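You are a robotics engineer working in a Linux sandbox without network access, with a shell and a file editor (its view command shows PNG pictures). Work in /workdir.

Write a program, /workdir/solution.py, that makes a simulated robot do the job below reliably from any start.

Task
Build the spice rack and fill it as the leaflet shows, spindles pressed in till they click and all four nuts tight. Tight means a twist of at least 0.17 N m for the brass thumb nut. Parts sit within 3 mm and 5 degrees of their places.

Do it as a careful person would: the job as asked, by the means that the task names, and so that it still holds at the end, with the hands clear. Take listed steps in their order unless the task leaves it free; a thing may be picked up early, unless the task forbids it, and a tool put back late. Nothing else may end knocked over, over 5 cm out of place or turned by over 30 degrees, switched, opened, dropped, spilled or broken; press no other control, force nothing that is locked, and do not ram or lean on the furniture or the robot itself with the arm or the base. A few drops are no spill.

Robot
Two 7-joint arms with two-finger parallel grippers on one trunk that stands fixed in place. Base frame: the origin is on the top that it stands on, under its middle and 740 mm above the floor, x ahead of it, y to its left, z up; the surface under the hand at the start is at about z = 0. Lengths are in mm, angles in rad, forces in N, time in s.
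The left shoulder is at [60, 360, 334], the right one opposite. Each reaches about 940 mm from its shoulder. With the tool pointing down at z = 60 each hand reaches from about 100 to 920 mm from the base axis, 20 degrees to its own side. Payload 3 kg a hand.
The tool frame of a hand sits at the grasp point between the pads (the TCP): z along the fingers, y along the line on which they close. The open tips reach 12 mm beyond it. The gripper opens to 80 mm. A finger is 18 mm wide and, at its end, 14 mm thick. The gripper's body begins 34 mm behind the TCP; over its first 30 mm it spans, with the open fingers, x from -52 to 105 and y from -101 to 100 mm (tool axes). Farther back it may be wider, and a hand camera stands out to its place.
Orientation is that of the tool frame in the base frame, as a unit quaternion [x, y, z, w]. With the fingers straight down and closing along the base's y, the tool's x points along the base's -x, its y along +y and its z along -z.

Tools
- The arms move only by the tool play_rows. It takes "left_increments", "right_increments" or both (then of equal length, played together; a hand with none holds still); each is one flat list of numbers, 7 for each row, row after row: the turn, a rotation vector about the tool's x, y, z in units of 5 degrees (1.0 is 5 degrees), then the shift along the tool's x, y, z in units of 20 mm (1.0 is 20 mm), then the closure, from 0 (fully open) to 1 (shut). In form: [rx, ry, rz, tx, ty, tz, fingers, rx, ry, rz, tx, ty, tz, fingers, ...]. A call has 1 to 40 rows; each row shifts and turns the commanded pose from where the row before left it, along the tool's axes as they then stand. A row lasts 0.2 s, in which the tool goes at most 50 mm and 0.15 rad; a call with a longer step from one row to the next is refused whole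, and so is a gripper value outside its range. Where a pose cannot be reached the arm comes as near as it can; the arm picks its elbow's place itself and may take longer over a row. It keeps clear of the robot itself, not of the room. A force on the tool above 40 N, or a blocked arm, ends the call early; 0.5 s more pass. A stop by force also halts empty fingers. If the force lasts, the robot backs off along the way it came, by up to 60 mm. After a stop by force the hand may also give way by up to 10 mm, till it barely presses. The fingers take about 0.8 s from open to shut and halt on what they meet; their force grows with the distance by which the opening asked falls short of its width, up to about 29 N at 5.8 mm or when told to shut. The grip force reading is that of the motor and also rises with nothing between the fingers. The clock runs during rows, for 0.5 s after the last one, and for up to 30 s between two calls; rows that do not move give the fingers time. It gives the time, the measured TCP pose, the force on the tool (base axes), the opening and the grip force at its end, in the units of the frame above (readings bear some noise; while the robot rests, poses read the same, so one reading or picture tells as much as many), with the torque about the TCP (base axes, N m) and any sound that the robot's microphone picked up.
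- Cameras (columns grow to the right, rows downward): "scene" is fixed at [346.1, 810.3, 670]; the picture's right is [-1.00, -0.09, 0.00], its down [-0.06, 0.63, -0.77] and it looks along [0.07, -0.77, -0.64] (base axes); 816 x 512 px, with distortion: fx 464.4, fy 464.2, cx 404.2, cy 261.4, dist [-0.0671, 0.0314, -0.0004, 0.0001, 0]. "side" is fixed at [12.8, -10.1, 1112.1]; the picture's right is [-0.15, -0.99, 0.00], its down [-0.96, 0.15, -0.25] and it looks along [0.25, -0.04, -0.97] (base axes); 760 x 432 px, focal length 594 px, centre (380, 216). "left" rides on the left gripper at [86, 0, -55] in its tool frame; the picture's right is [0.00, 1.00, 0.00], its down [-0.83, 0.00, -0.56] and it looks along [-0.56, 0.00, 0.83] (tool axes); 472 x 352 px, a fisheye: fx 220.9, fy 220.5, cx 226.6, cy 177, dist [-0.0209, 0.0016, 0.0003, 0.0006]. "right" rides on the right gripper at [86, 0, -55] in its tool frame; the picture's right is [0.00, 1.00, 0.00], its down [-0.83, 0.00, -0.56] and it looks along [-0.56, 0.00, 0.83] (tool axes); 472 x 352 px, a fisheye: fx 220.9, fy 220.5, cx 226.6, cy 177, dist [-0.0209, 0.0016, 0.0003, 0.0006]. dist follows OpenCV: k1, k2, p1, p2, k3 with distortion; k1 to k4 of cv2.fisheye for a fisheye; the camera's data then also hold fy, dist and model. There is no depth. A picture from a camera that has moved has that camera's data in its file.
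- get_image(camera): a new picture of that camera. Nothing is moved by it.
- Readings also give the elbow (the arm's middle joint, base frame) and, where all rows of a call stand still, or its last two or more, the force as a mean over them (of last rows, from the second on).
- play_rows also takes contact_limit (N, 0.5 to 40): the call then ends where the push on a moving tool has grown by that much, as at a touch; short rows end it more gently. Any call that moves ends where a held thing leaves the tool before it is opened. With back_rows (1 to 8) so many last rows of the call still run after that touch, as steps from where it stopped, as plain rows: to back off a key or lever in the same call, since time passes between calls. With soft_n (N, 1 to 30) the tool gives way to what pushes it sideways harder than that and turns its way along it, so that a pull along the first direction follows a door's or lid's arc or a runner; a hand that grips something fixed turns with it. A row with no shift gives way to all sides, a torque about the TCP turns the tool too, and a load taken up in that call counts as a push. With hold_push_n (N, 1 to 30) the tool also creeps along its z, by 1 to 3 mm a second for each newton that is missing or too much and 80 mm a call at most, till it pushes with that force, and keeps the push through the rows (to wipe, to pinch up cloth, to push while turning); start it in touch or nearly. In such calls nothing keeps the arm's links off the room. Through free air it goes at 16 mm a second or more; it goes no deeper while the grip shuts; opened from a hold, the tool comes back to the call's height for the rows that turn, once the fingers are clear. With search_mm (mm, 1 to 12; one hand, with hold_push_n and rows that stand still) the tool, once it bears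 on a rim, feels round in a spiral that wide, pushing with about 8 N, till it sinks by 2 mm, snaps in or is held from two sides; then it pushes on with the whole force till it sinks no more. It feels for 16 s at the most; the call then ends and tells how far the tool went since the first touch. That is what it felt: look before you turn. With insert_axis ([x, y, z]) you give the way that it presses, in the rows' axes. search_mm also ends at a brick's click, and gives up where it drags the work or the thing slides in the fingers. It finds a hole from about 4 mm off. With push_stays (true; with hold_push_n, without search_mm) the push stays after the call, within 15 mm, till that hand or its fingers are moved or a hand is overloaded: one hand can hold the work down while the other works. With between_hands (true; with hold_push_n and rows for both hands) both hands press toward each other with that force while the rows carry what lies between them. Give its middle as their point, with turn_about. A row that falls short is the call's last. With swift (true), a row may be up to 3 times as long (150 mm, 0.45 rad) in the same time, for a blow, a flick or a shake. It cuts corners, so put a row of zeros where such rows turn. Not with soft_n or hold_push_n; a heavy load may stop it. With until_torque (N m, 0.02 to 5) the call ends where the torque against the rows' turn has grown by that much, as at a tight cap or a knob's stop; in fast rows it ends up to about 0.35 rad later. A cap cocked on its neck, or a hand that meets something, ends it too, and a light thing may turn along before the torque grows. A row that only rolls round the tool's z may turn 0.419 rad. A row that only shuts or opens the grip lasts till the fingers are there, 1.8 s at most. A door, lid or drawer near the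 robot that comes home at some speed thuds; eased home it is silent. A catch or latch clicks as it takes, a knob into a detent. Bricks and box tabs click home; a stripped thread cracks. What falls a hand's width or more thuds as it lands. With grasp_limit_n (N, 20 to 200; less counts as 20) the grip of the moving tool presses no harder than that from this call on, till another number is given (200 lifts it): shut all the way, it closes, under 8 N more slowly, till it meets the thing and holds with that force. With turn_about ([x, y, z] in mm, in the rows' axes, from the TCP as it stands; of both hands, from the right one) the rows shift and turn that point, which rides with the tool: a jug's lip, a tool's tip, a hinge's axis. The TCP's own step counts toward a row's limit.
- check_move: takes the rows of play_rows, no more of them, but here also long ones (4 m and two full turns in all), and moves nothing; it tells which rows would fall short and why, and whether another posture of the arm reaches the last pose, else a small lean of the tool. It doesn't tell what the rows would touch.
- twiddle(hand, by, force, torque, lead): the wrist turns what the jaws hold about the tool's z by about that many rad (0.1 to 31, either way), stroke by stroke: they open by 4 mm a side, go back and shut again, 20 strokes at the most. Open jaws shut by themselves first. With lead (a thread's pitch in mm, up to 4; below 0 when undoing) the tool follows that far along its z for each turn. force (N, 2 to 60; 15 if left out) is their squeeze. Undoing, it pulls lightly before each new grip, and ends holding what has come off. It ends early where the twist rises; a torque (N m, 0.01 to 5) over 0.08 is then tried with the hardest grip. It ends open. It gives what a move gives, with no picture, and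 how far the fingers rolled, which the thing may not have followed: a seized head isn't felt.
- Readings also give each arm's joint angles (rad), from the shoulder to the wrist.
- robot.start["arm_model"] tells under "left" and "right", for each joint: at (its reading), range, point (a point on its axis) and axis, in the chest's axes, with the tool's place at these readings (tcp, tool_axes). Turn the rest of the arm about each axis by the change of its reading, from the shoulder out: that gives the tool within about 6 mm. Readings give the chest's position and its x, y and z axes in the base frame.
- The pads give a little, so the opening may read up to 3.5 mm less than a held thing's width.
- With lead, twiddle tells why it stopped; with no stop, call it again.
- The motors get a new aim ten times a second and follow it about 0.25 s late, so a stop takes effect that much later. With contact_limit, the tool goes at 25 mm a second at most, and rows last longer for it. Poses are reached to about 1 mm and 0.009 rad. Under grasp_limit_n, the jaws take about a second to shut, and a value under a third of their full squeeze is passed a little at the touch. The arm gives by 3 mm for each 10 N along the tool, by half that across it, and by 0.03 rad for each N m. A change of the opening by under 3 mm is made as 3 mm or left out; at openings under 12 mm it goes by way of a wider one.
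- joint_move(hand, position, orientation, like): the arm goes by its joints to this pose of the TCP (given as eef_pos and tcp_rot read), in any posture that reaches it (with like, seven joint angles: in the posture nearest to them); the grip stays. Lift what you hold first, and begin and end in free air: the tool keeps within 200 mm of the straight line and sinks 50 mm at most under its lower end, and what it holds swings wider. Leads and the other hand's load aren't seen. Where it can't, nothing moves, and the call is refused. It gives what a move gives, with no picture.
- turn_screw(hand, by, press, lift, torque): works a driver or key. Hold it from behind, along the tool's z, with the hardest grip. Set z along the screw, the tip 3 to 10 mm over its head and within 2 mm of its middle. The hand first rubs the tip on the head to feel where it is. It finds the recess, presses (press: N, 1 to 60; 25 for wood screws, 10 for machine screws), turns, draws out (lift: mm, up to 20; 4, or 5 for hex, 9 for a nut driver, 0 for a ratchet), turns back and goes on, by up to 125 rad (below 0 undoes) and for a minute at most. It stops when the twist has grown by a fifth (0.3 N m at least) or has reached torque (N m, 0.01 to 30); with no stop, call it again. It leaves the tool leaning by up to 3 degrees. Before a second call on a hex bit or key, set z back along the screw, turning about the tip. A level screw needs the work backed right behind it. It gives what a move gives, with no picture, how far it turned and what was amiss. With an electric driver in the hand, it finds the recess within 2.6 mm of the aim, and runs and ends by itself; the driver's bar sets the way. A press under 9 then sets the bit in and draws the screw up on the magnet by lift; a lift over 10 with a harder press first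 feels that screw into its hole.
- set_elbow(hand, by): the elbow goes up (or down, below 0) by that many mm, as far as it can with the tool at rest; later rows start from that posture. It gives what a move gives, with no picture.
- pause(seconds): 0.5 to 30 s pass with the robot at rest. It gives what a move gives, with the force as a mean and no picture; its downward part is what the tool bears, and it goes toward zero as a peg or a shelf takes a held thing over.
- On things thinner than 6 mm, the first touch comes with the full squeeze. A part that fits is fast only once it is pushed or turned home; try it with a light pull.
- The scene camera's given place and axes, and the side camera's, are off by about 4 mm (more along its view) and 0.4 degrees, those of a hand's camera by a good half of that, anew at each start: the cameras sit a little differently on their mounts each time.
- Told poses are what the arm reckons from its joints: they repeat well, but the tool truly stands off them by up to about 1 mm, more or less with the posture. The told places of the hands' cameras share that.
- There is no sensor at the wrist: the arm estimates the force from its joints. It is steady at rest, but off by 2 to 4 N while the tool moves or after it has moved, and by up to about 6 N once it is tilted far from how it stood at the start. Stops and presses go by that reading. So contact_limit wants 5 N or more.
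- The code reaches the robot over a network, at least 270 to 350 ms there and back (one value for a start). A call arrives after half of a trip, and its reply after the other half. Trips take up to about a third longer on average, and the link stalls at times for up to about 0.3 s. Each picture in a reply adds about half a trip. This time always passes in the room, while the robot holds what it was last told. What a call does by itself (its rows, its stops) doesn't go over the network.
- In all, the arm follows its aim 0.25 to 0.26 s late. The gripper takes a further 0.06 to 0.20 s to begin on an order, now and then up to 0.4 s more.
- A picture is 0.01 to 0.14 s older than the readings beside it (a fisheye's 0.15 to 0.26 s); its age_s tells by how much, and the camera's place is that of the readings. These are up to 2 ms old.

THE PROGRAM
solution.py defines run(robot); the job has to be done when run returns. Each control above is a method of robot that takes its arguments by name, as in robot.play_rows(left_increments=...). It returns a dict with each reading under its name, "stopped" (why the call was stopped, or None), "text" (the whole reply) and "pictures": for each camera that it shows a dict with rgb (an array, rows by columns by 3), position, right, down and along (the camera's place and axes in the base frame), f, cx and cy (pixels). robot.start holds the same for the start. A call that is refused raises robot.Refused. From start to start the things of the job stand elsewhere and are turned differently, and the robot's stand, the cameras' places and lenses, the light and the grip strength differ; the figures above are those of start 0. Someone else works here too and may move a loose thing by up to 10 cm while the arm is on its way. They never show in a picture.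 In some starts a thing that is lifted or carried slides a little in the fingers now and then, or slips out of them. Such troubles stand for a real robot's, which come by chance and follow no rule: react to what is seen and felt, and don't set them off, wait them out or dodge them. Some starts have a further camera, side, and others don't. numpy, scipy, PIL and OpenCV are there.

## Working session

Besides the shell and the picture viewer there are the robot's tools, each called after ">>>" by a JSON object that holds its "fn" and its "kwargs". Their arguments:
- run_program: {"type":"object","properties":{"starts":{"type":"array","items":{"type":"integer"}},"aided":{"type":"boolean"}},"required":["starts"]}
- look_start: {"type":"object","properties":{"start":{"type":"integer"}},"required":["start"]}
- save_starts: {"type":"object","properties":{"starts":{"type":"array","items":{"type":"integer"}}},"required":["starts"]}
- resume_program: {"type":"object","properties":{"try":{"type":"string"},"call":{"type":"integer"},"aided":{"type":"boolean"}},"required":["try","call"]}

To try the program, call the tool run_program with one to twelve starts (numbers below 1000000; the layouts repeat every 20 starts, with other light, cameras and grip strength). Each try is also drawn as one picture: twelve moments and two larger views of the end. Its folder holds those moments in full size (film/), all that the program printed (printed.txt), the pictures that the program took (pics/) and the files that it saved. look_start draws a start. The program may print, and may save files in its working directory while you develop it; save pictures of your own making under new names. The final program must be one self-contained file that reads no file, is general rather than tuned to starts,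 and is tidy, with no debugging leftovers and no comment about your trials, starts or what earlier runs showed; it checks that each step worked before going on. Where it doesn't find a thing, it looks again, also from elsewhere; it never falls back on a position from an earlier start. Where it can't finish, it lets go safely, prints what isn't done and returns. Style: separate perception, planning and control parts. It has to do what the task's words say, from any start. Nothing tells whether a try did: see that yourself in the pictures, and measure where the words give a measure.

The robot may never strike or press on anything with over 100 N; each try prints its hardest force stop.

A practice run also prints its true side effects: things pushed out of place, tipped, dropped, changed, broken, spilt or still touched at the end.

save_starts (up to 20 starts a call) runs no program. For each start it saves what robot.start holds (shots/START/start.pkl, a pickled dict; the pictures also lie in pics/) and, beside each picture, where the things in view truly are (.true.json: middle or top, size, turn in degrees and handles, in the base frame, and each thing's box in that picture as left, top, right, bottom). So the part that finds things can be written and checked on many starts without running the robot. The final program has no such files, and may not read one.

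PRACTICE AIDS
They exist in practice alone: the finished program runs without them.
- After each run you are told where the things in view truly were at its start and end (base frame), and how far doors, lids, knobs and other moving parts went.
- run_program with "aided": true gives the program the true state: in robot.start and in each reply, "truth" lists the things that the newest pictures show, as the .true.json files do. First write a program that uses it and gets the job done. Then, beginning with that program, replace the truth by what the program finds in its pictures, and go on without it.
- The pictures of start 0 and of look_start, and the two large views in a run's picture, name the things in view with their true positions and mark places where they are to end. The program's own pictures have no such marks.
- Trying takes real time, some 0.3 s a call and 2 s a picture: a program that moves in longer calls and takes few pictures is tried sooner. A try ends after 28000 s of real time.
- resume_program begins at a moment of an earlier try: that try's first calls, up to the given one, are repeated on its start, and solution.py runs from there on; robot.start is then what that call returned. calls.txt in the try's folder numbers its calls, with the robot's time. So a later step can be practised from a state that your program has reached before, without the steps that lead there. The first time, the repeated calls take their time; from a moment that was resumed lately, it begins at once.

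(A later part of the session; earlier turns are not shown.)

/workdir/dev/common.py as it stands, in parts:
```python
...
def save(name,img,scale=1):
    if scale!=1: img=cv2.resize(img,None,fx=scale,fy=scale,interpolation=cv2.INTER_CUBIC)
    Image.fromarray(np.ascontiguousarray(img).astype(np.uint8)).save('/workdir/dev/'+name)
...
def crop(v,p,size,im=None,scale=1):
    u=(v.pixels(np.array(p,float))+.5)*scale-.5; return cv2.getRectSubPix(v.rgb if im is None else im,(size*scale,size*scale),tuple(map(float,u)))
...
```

View /workdir/dev/o.png

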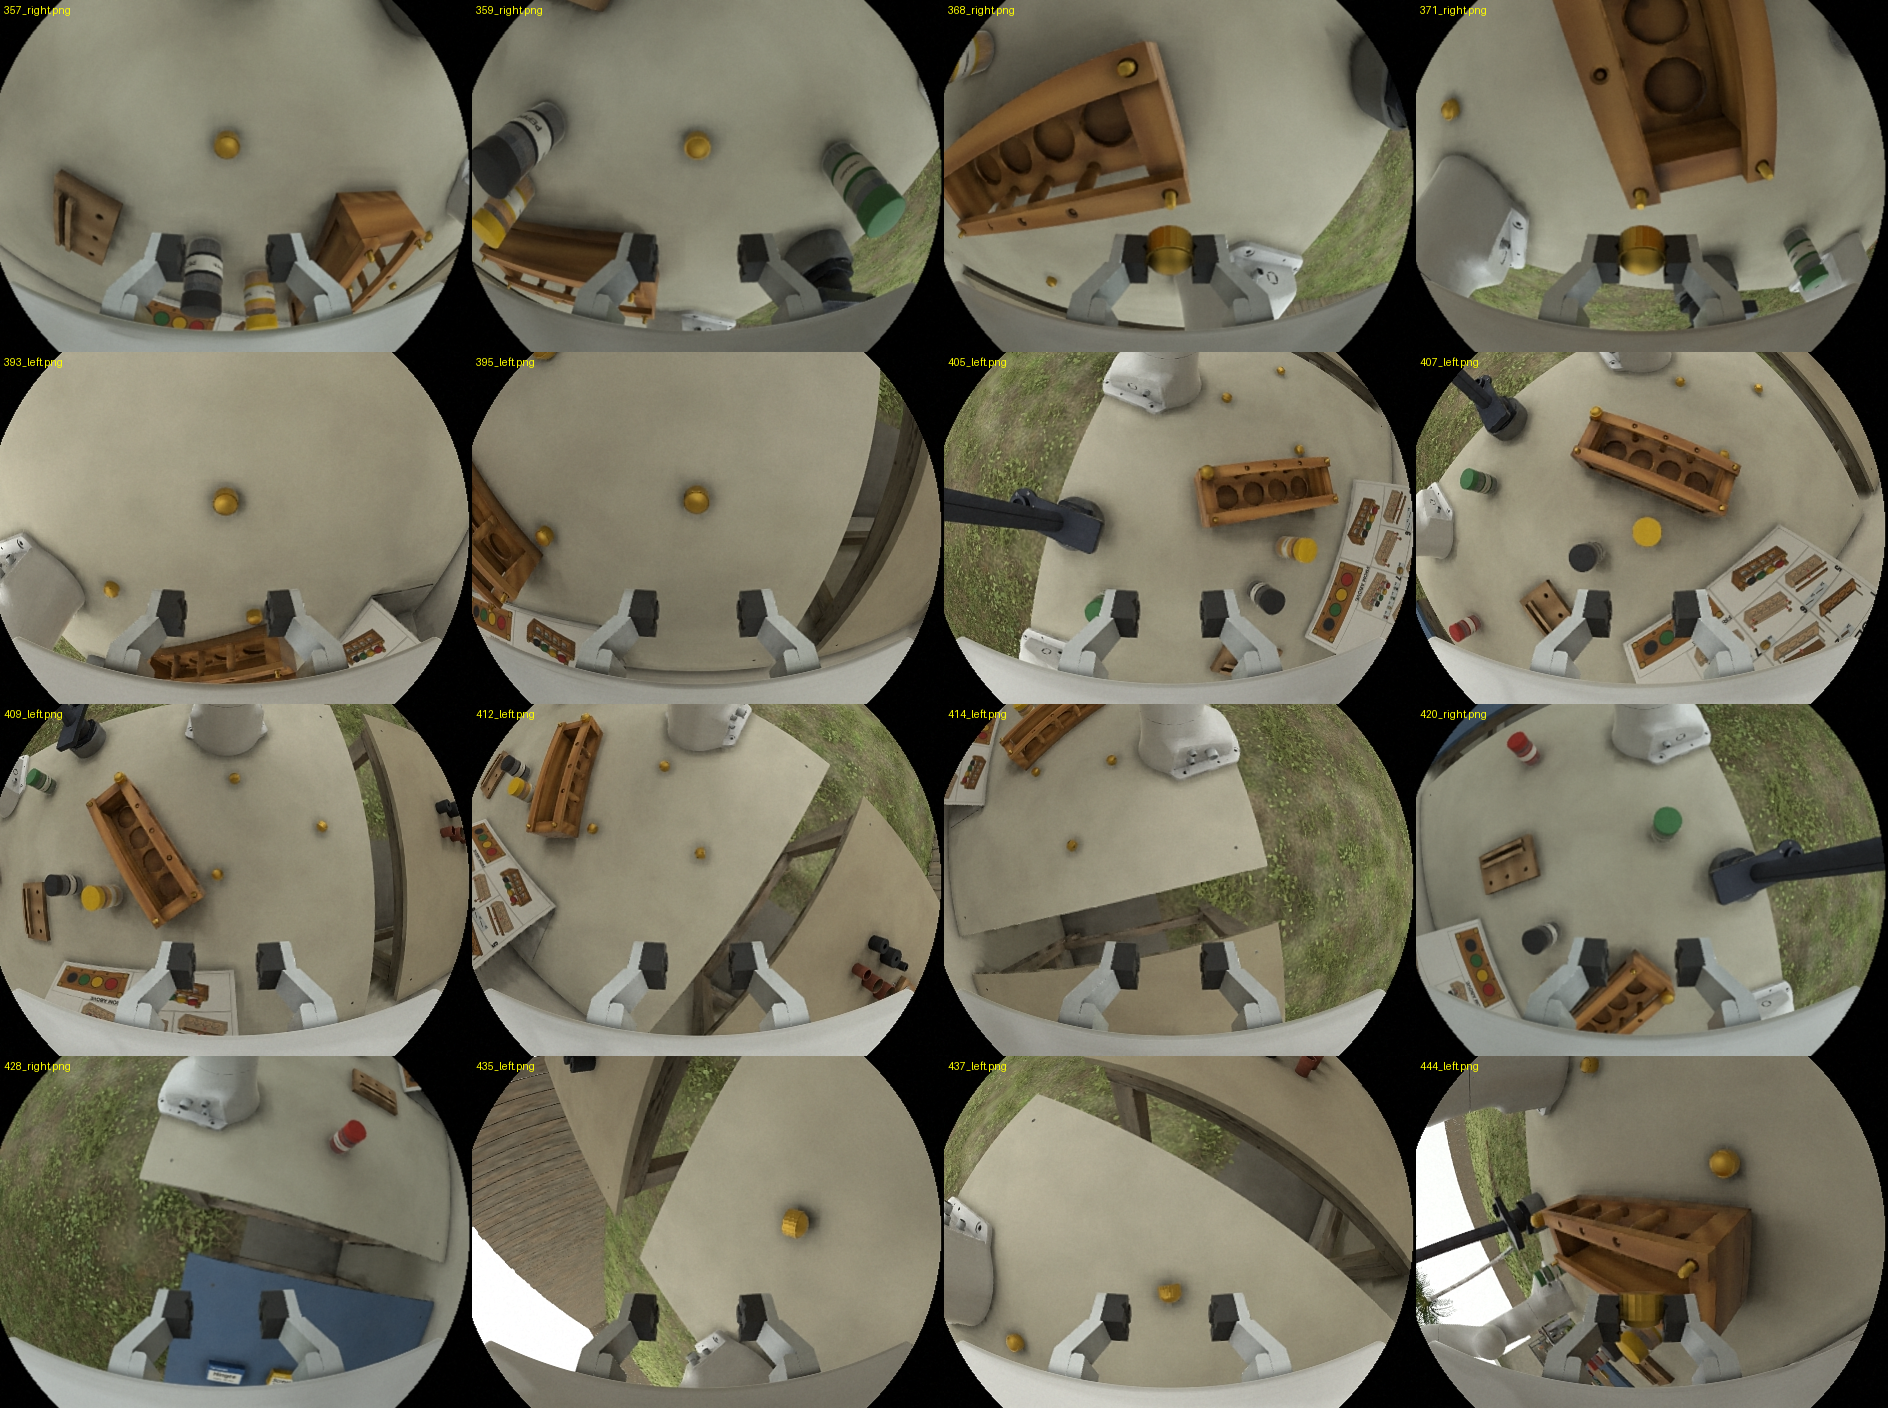

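View /workdir/dev/ends.png

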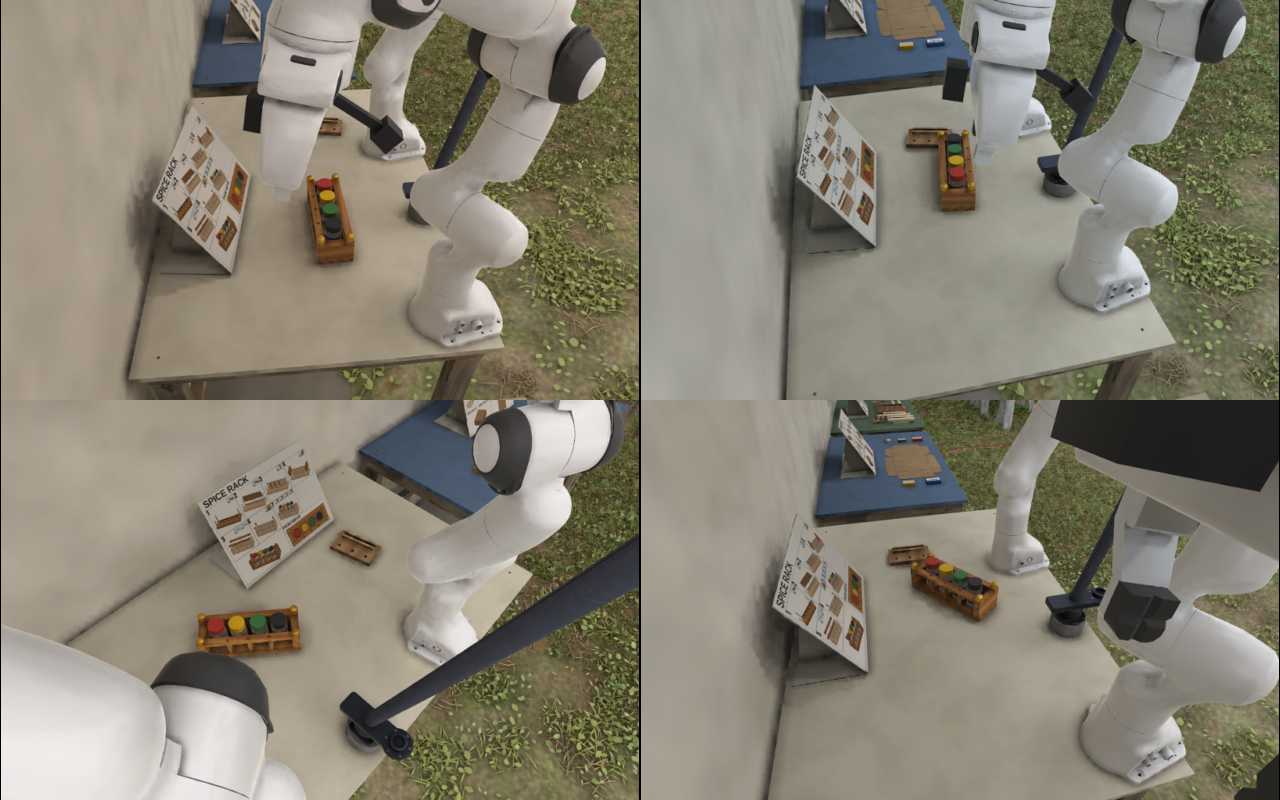

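```bash
cd /workdir; python3 - <<'E'
from PIL import Image
im=Image.open('dev/ends.png')
cs=[(330,215),(957,170),(248,628),(953,585)]
W=Image.new('RGB',(1560,1560))
for i,(x,y) in enumerate(cs):
    W.paste(im.crop((x-65,y-65,x+65,y+65)).resize((780,780),Image.LANCZOS),(780*(i%2),780*(i//2)))
W.save('dev/ends_zoom.png')
E
sed -n 330,362p runs/060_start262/calls.txt | cut -c1-120
```

```text
330 848.2 s twiddle
331 849.2 s play_rows
332 862.4 s twiddle
333 863.7 s play_rows
334 867.0 s joint_move
335 869.2 s joint_move
336 871.2 s joint_move
337 872.5 s play_rows
338 874.5 s joint_move
339 876.5 s joint_move
340 876.9 s get_image
341 880.2 s joint_move
342 880.5 s get_image
343 883.7 s play_rows
344 888.9 s play_rows
345 890.1 s play_rows
346 891.8 s play_rows
347 893.6 s play_rows
348 895.0 s play_rows
349 896.3 s play_rows
350 898.2 s joint_move
351 900.1 s joint_move
352 900.5 s get_image
353 902.6 s joint_move
354 902.9 s get_image
355 905.8 s joint_move
356 906.2 s get_image
357 908.5 s joint_move
358 908.9 s get_image
359 911.3 s joint_move
360 911.8 s get_image
361 914.4 s joint_move
362 916.1 s joint_move
```

View /workdir/dev/ends_zoom.png

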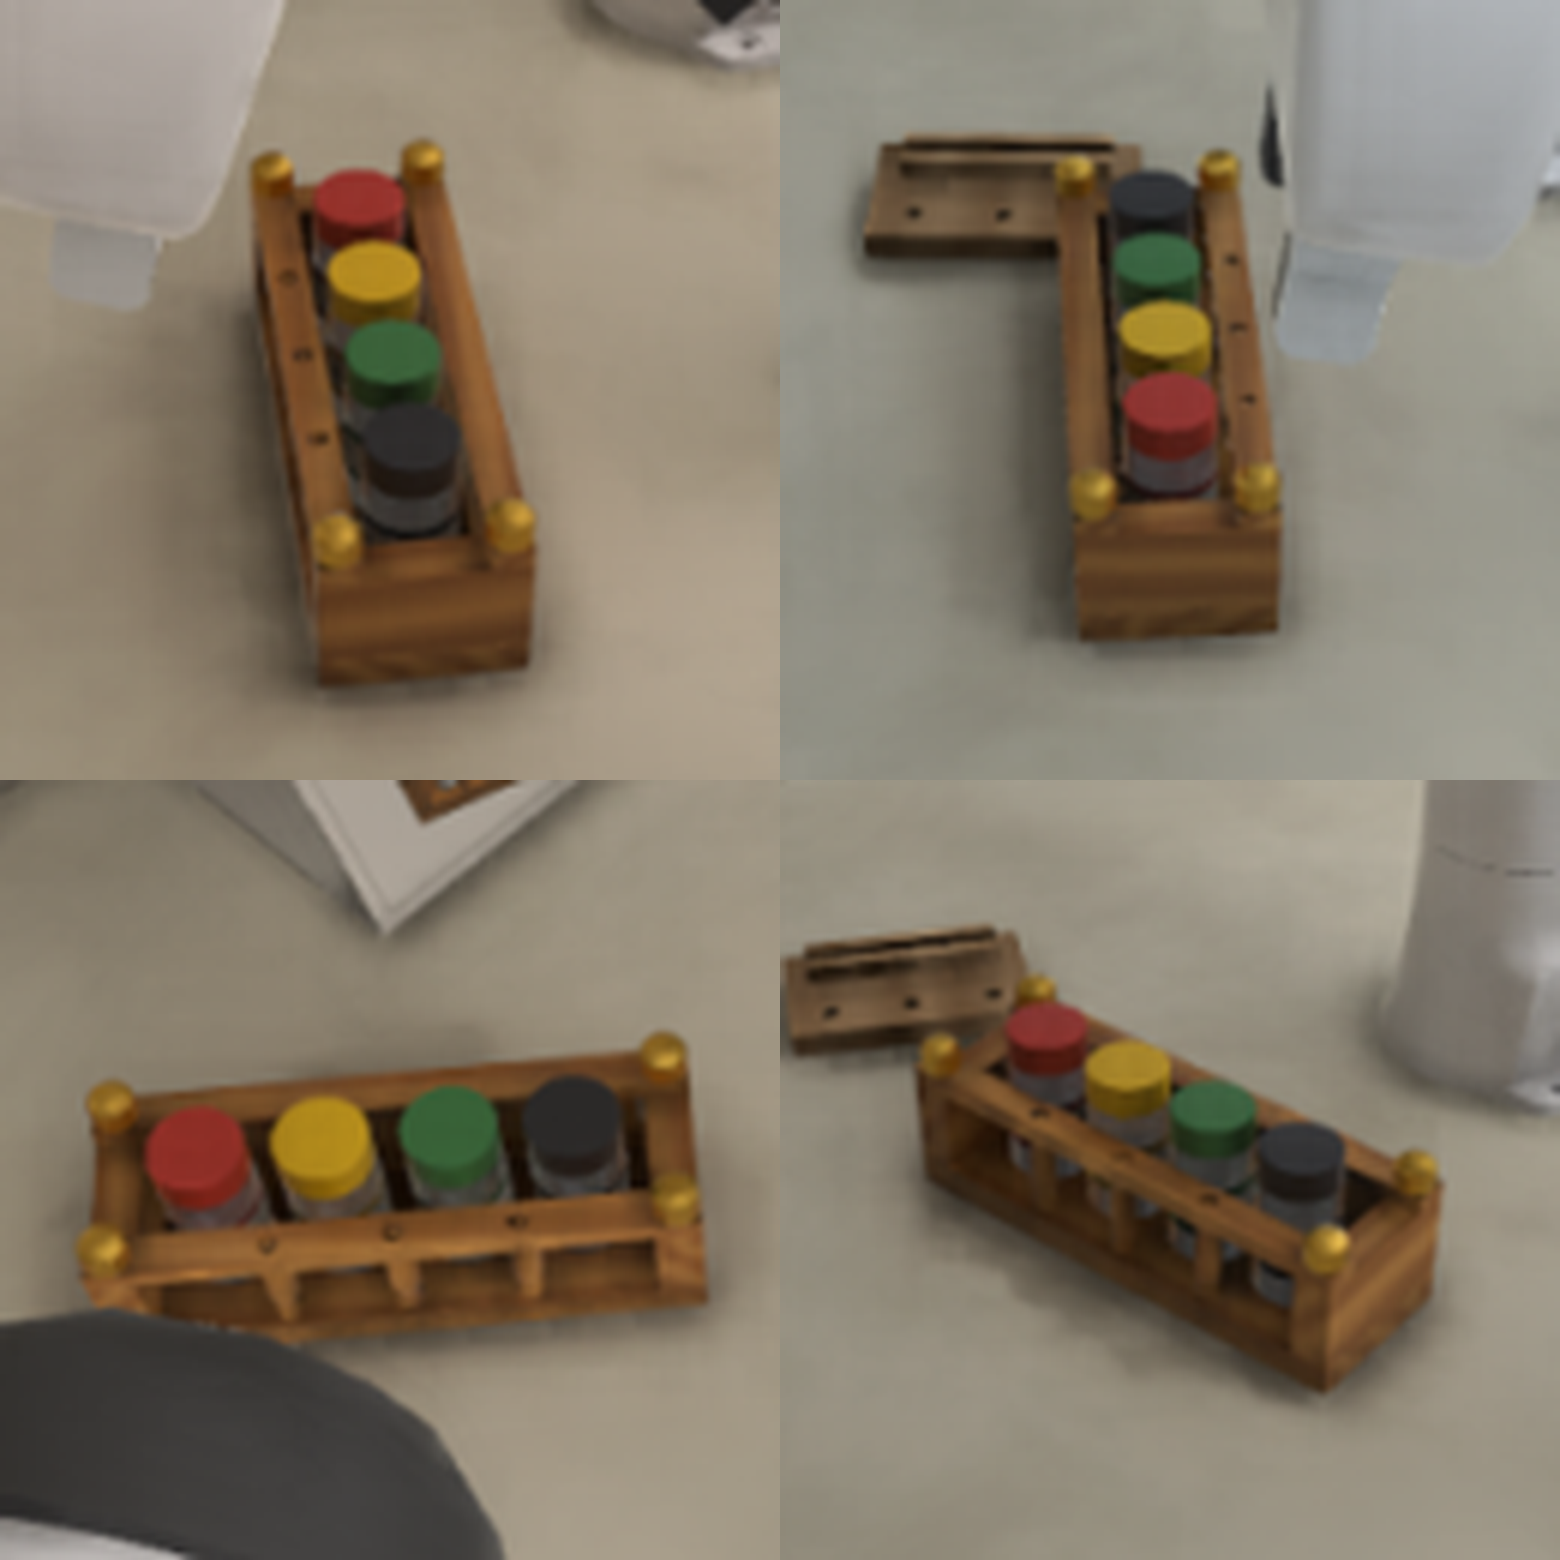

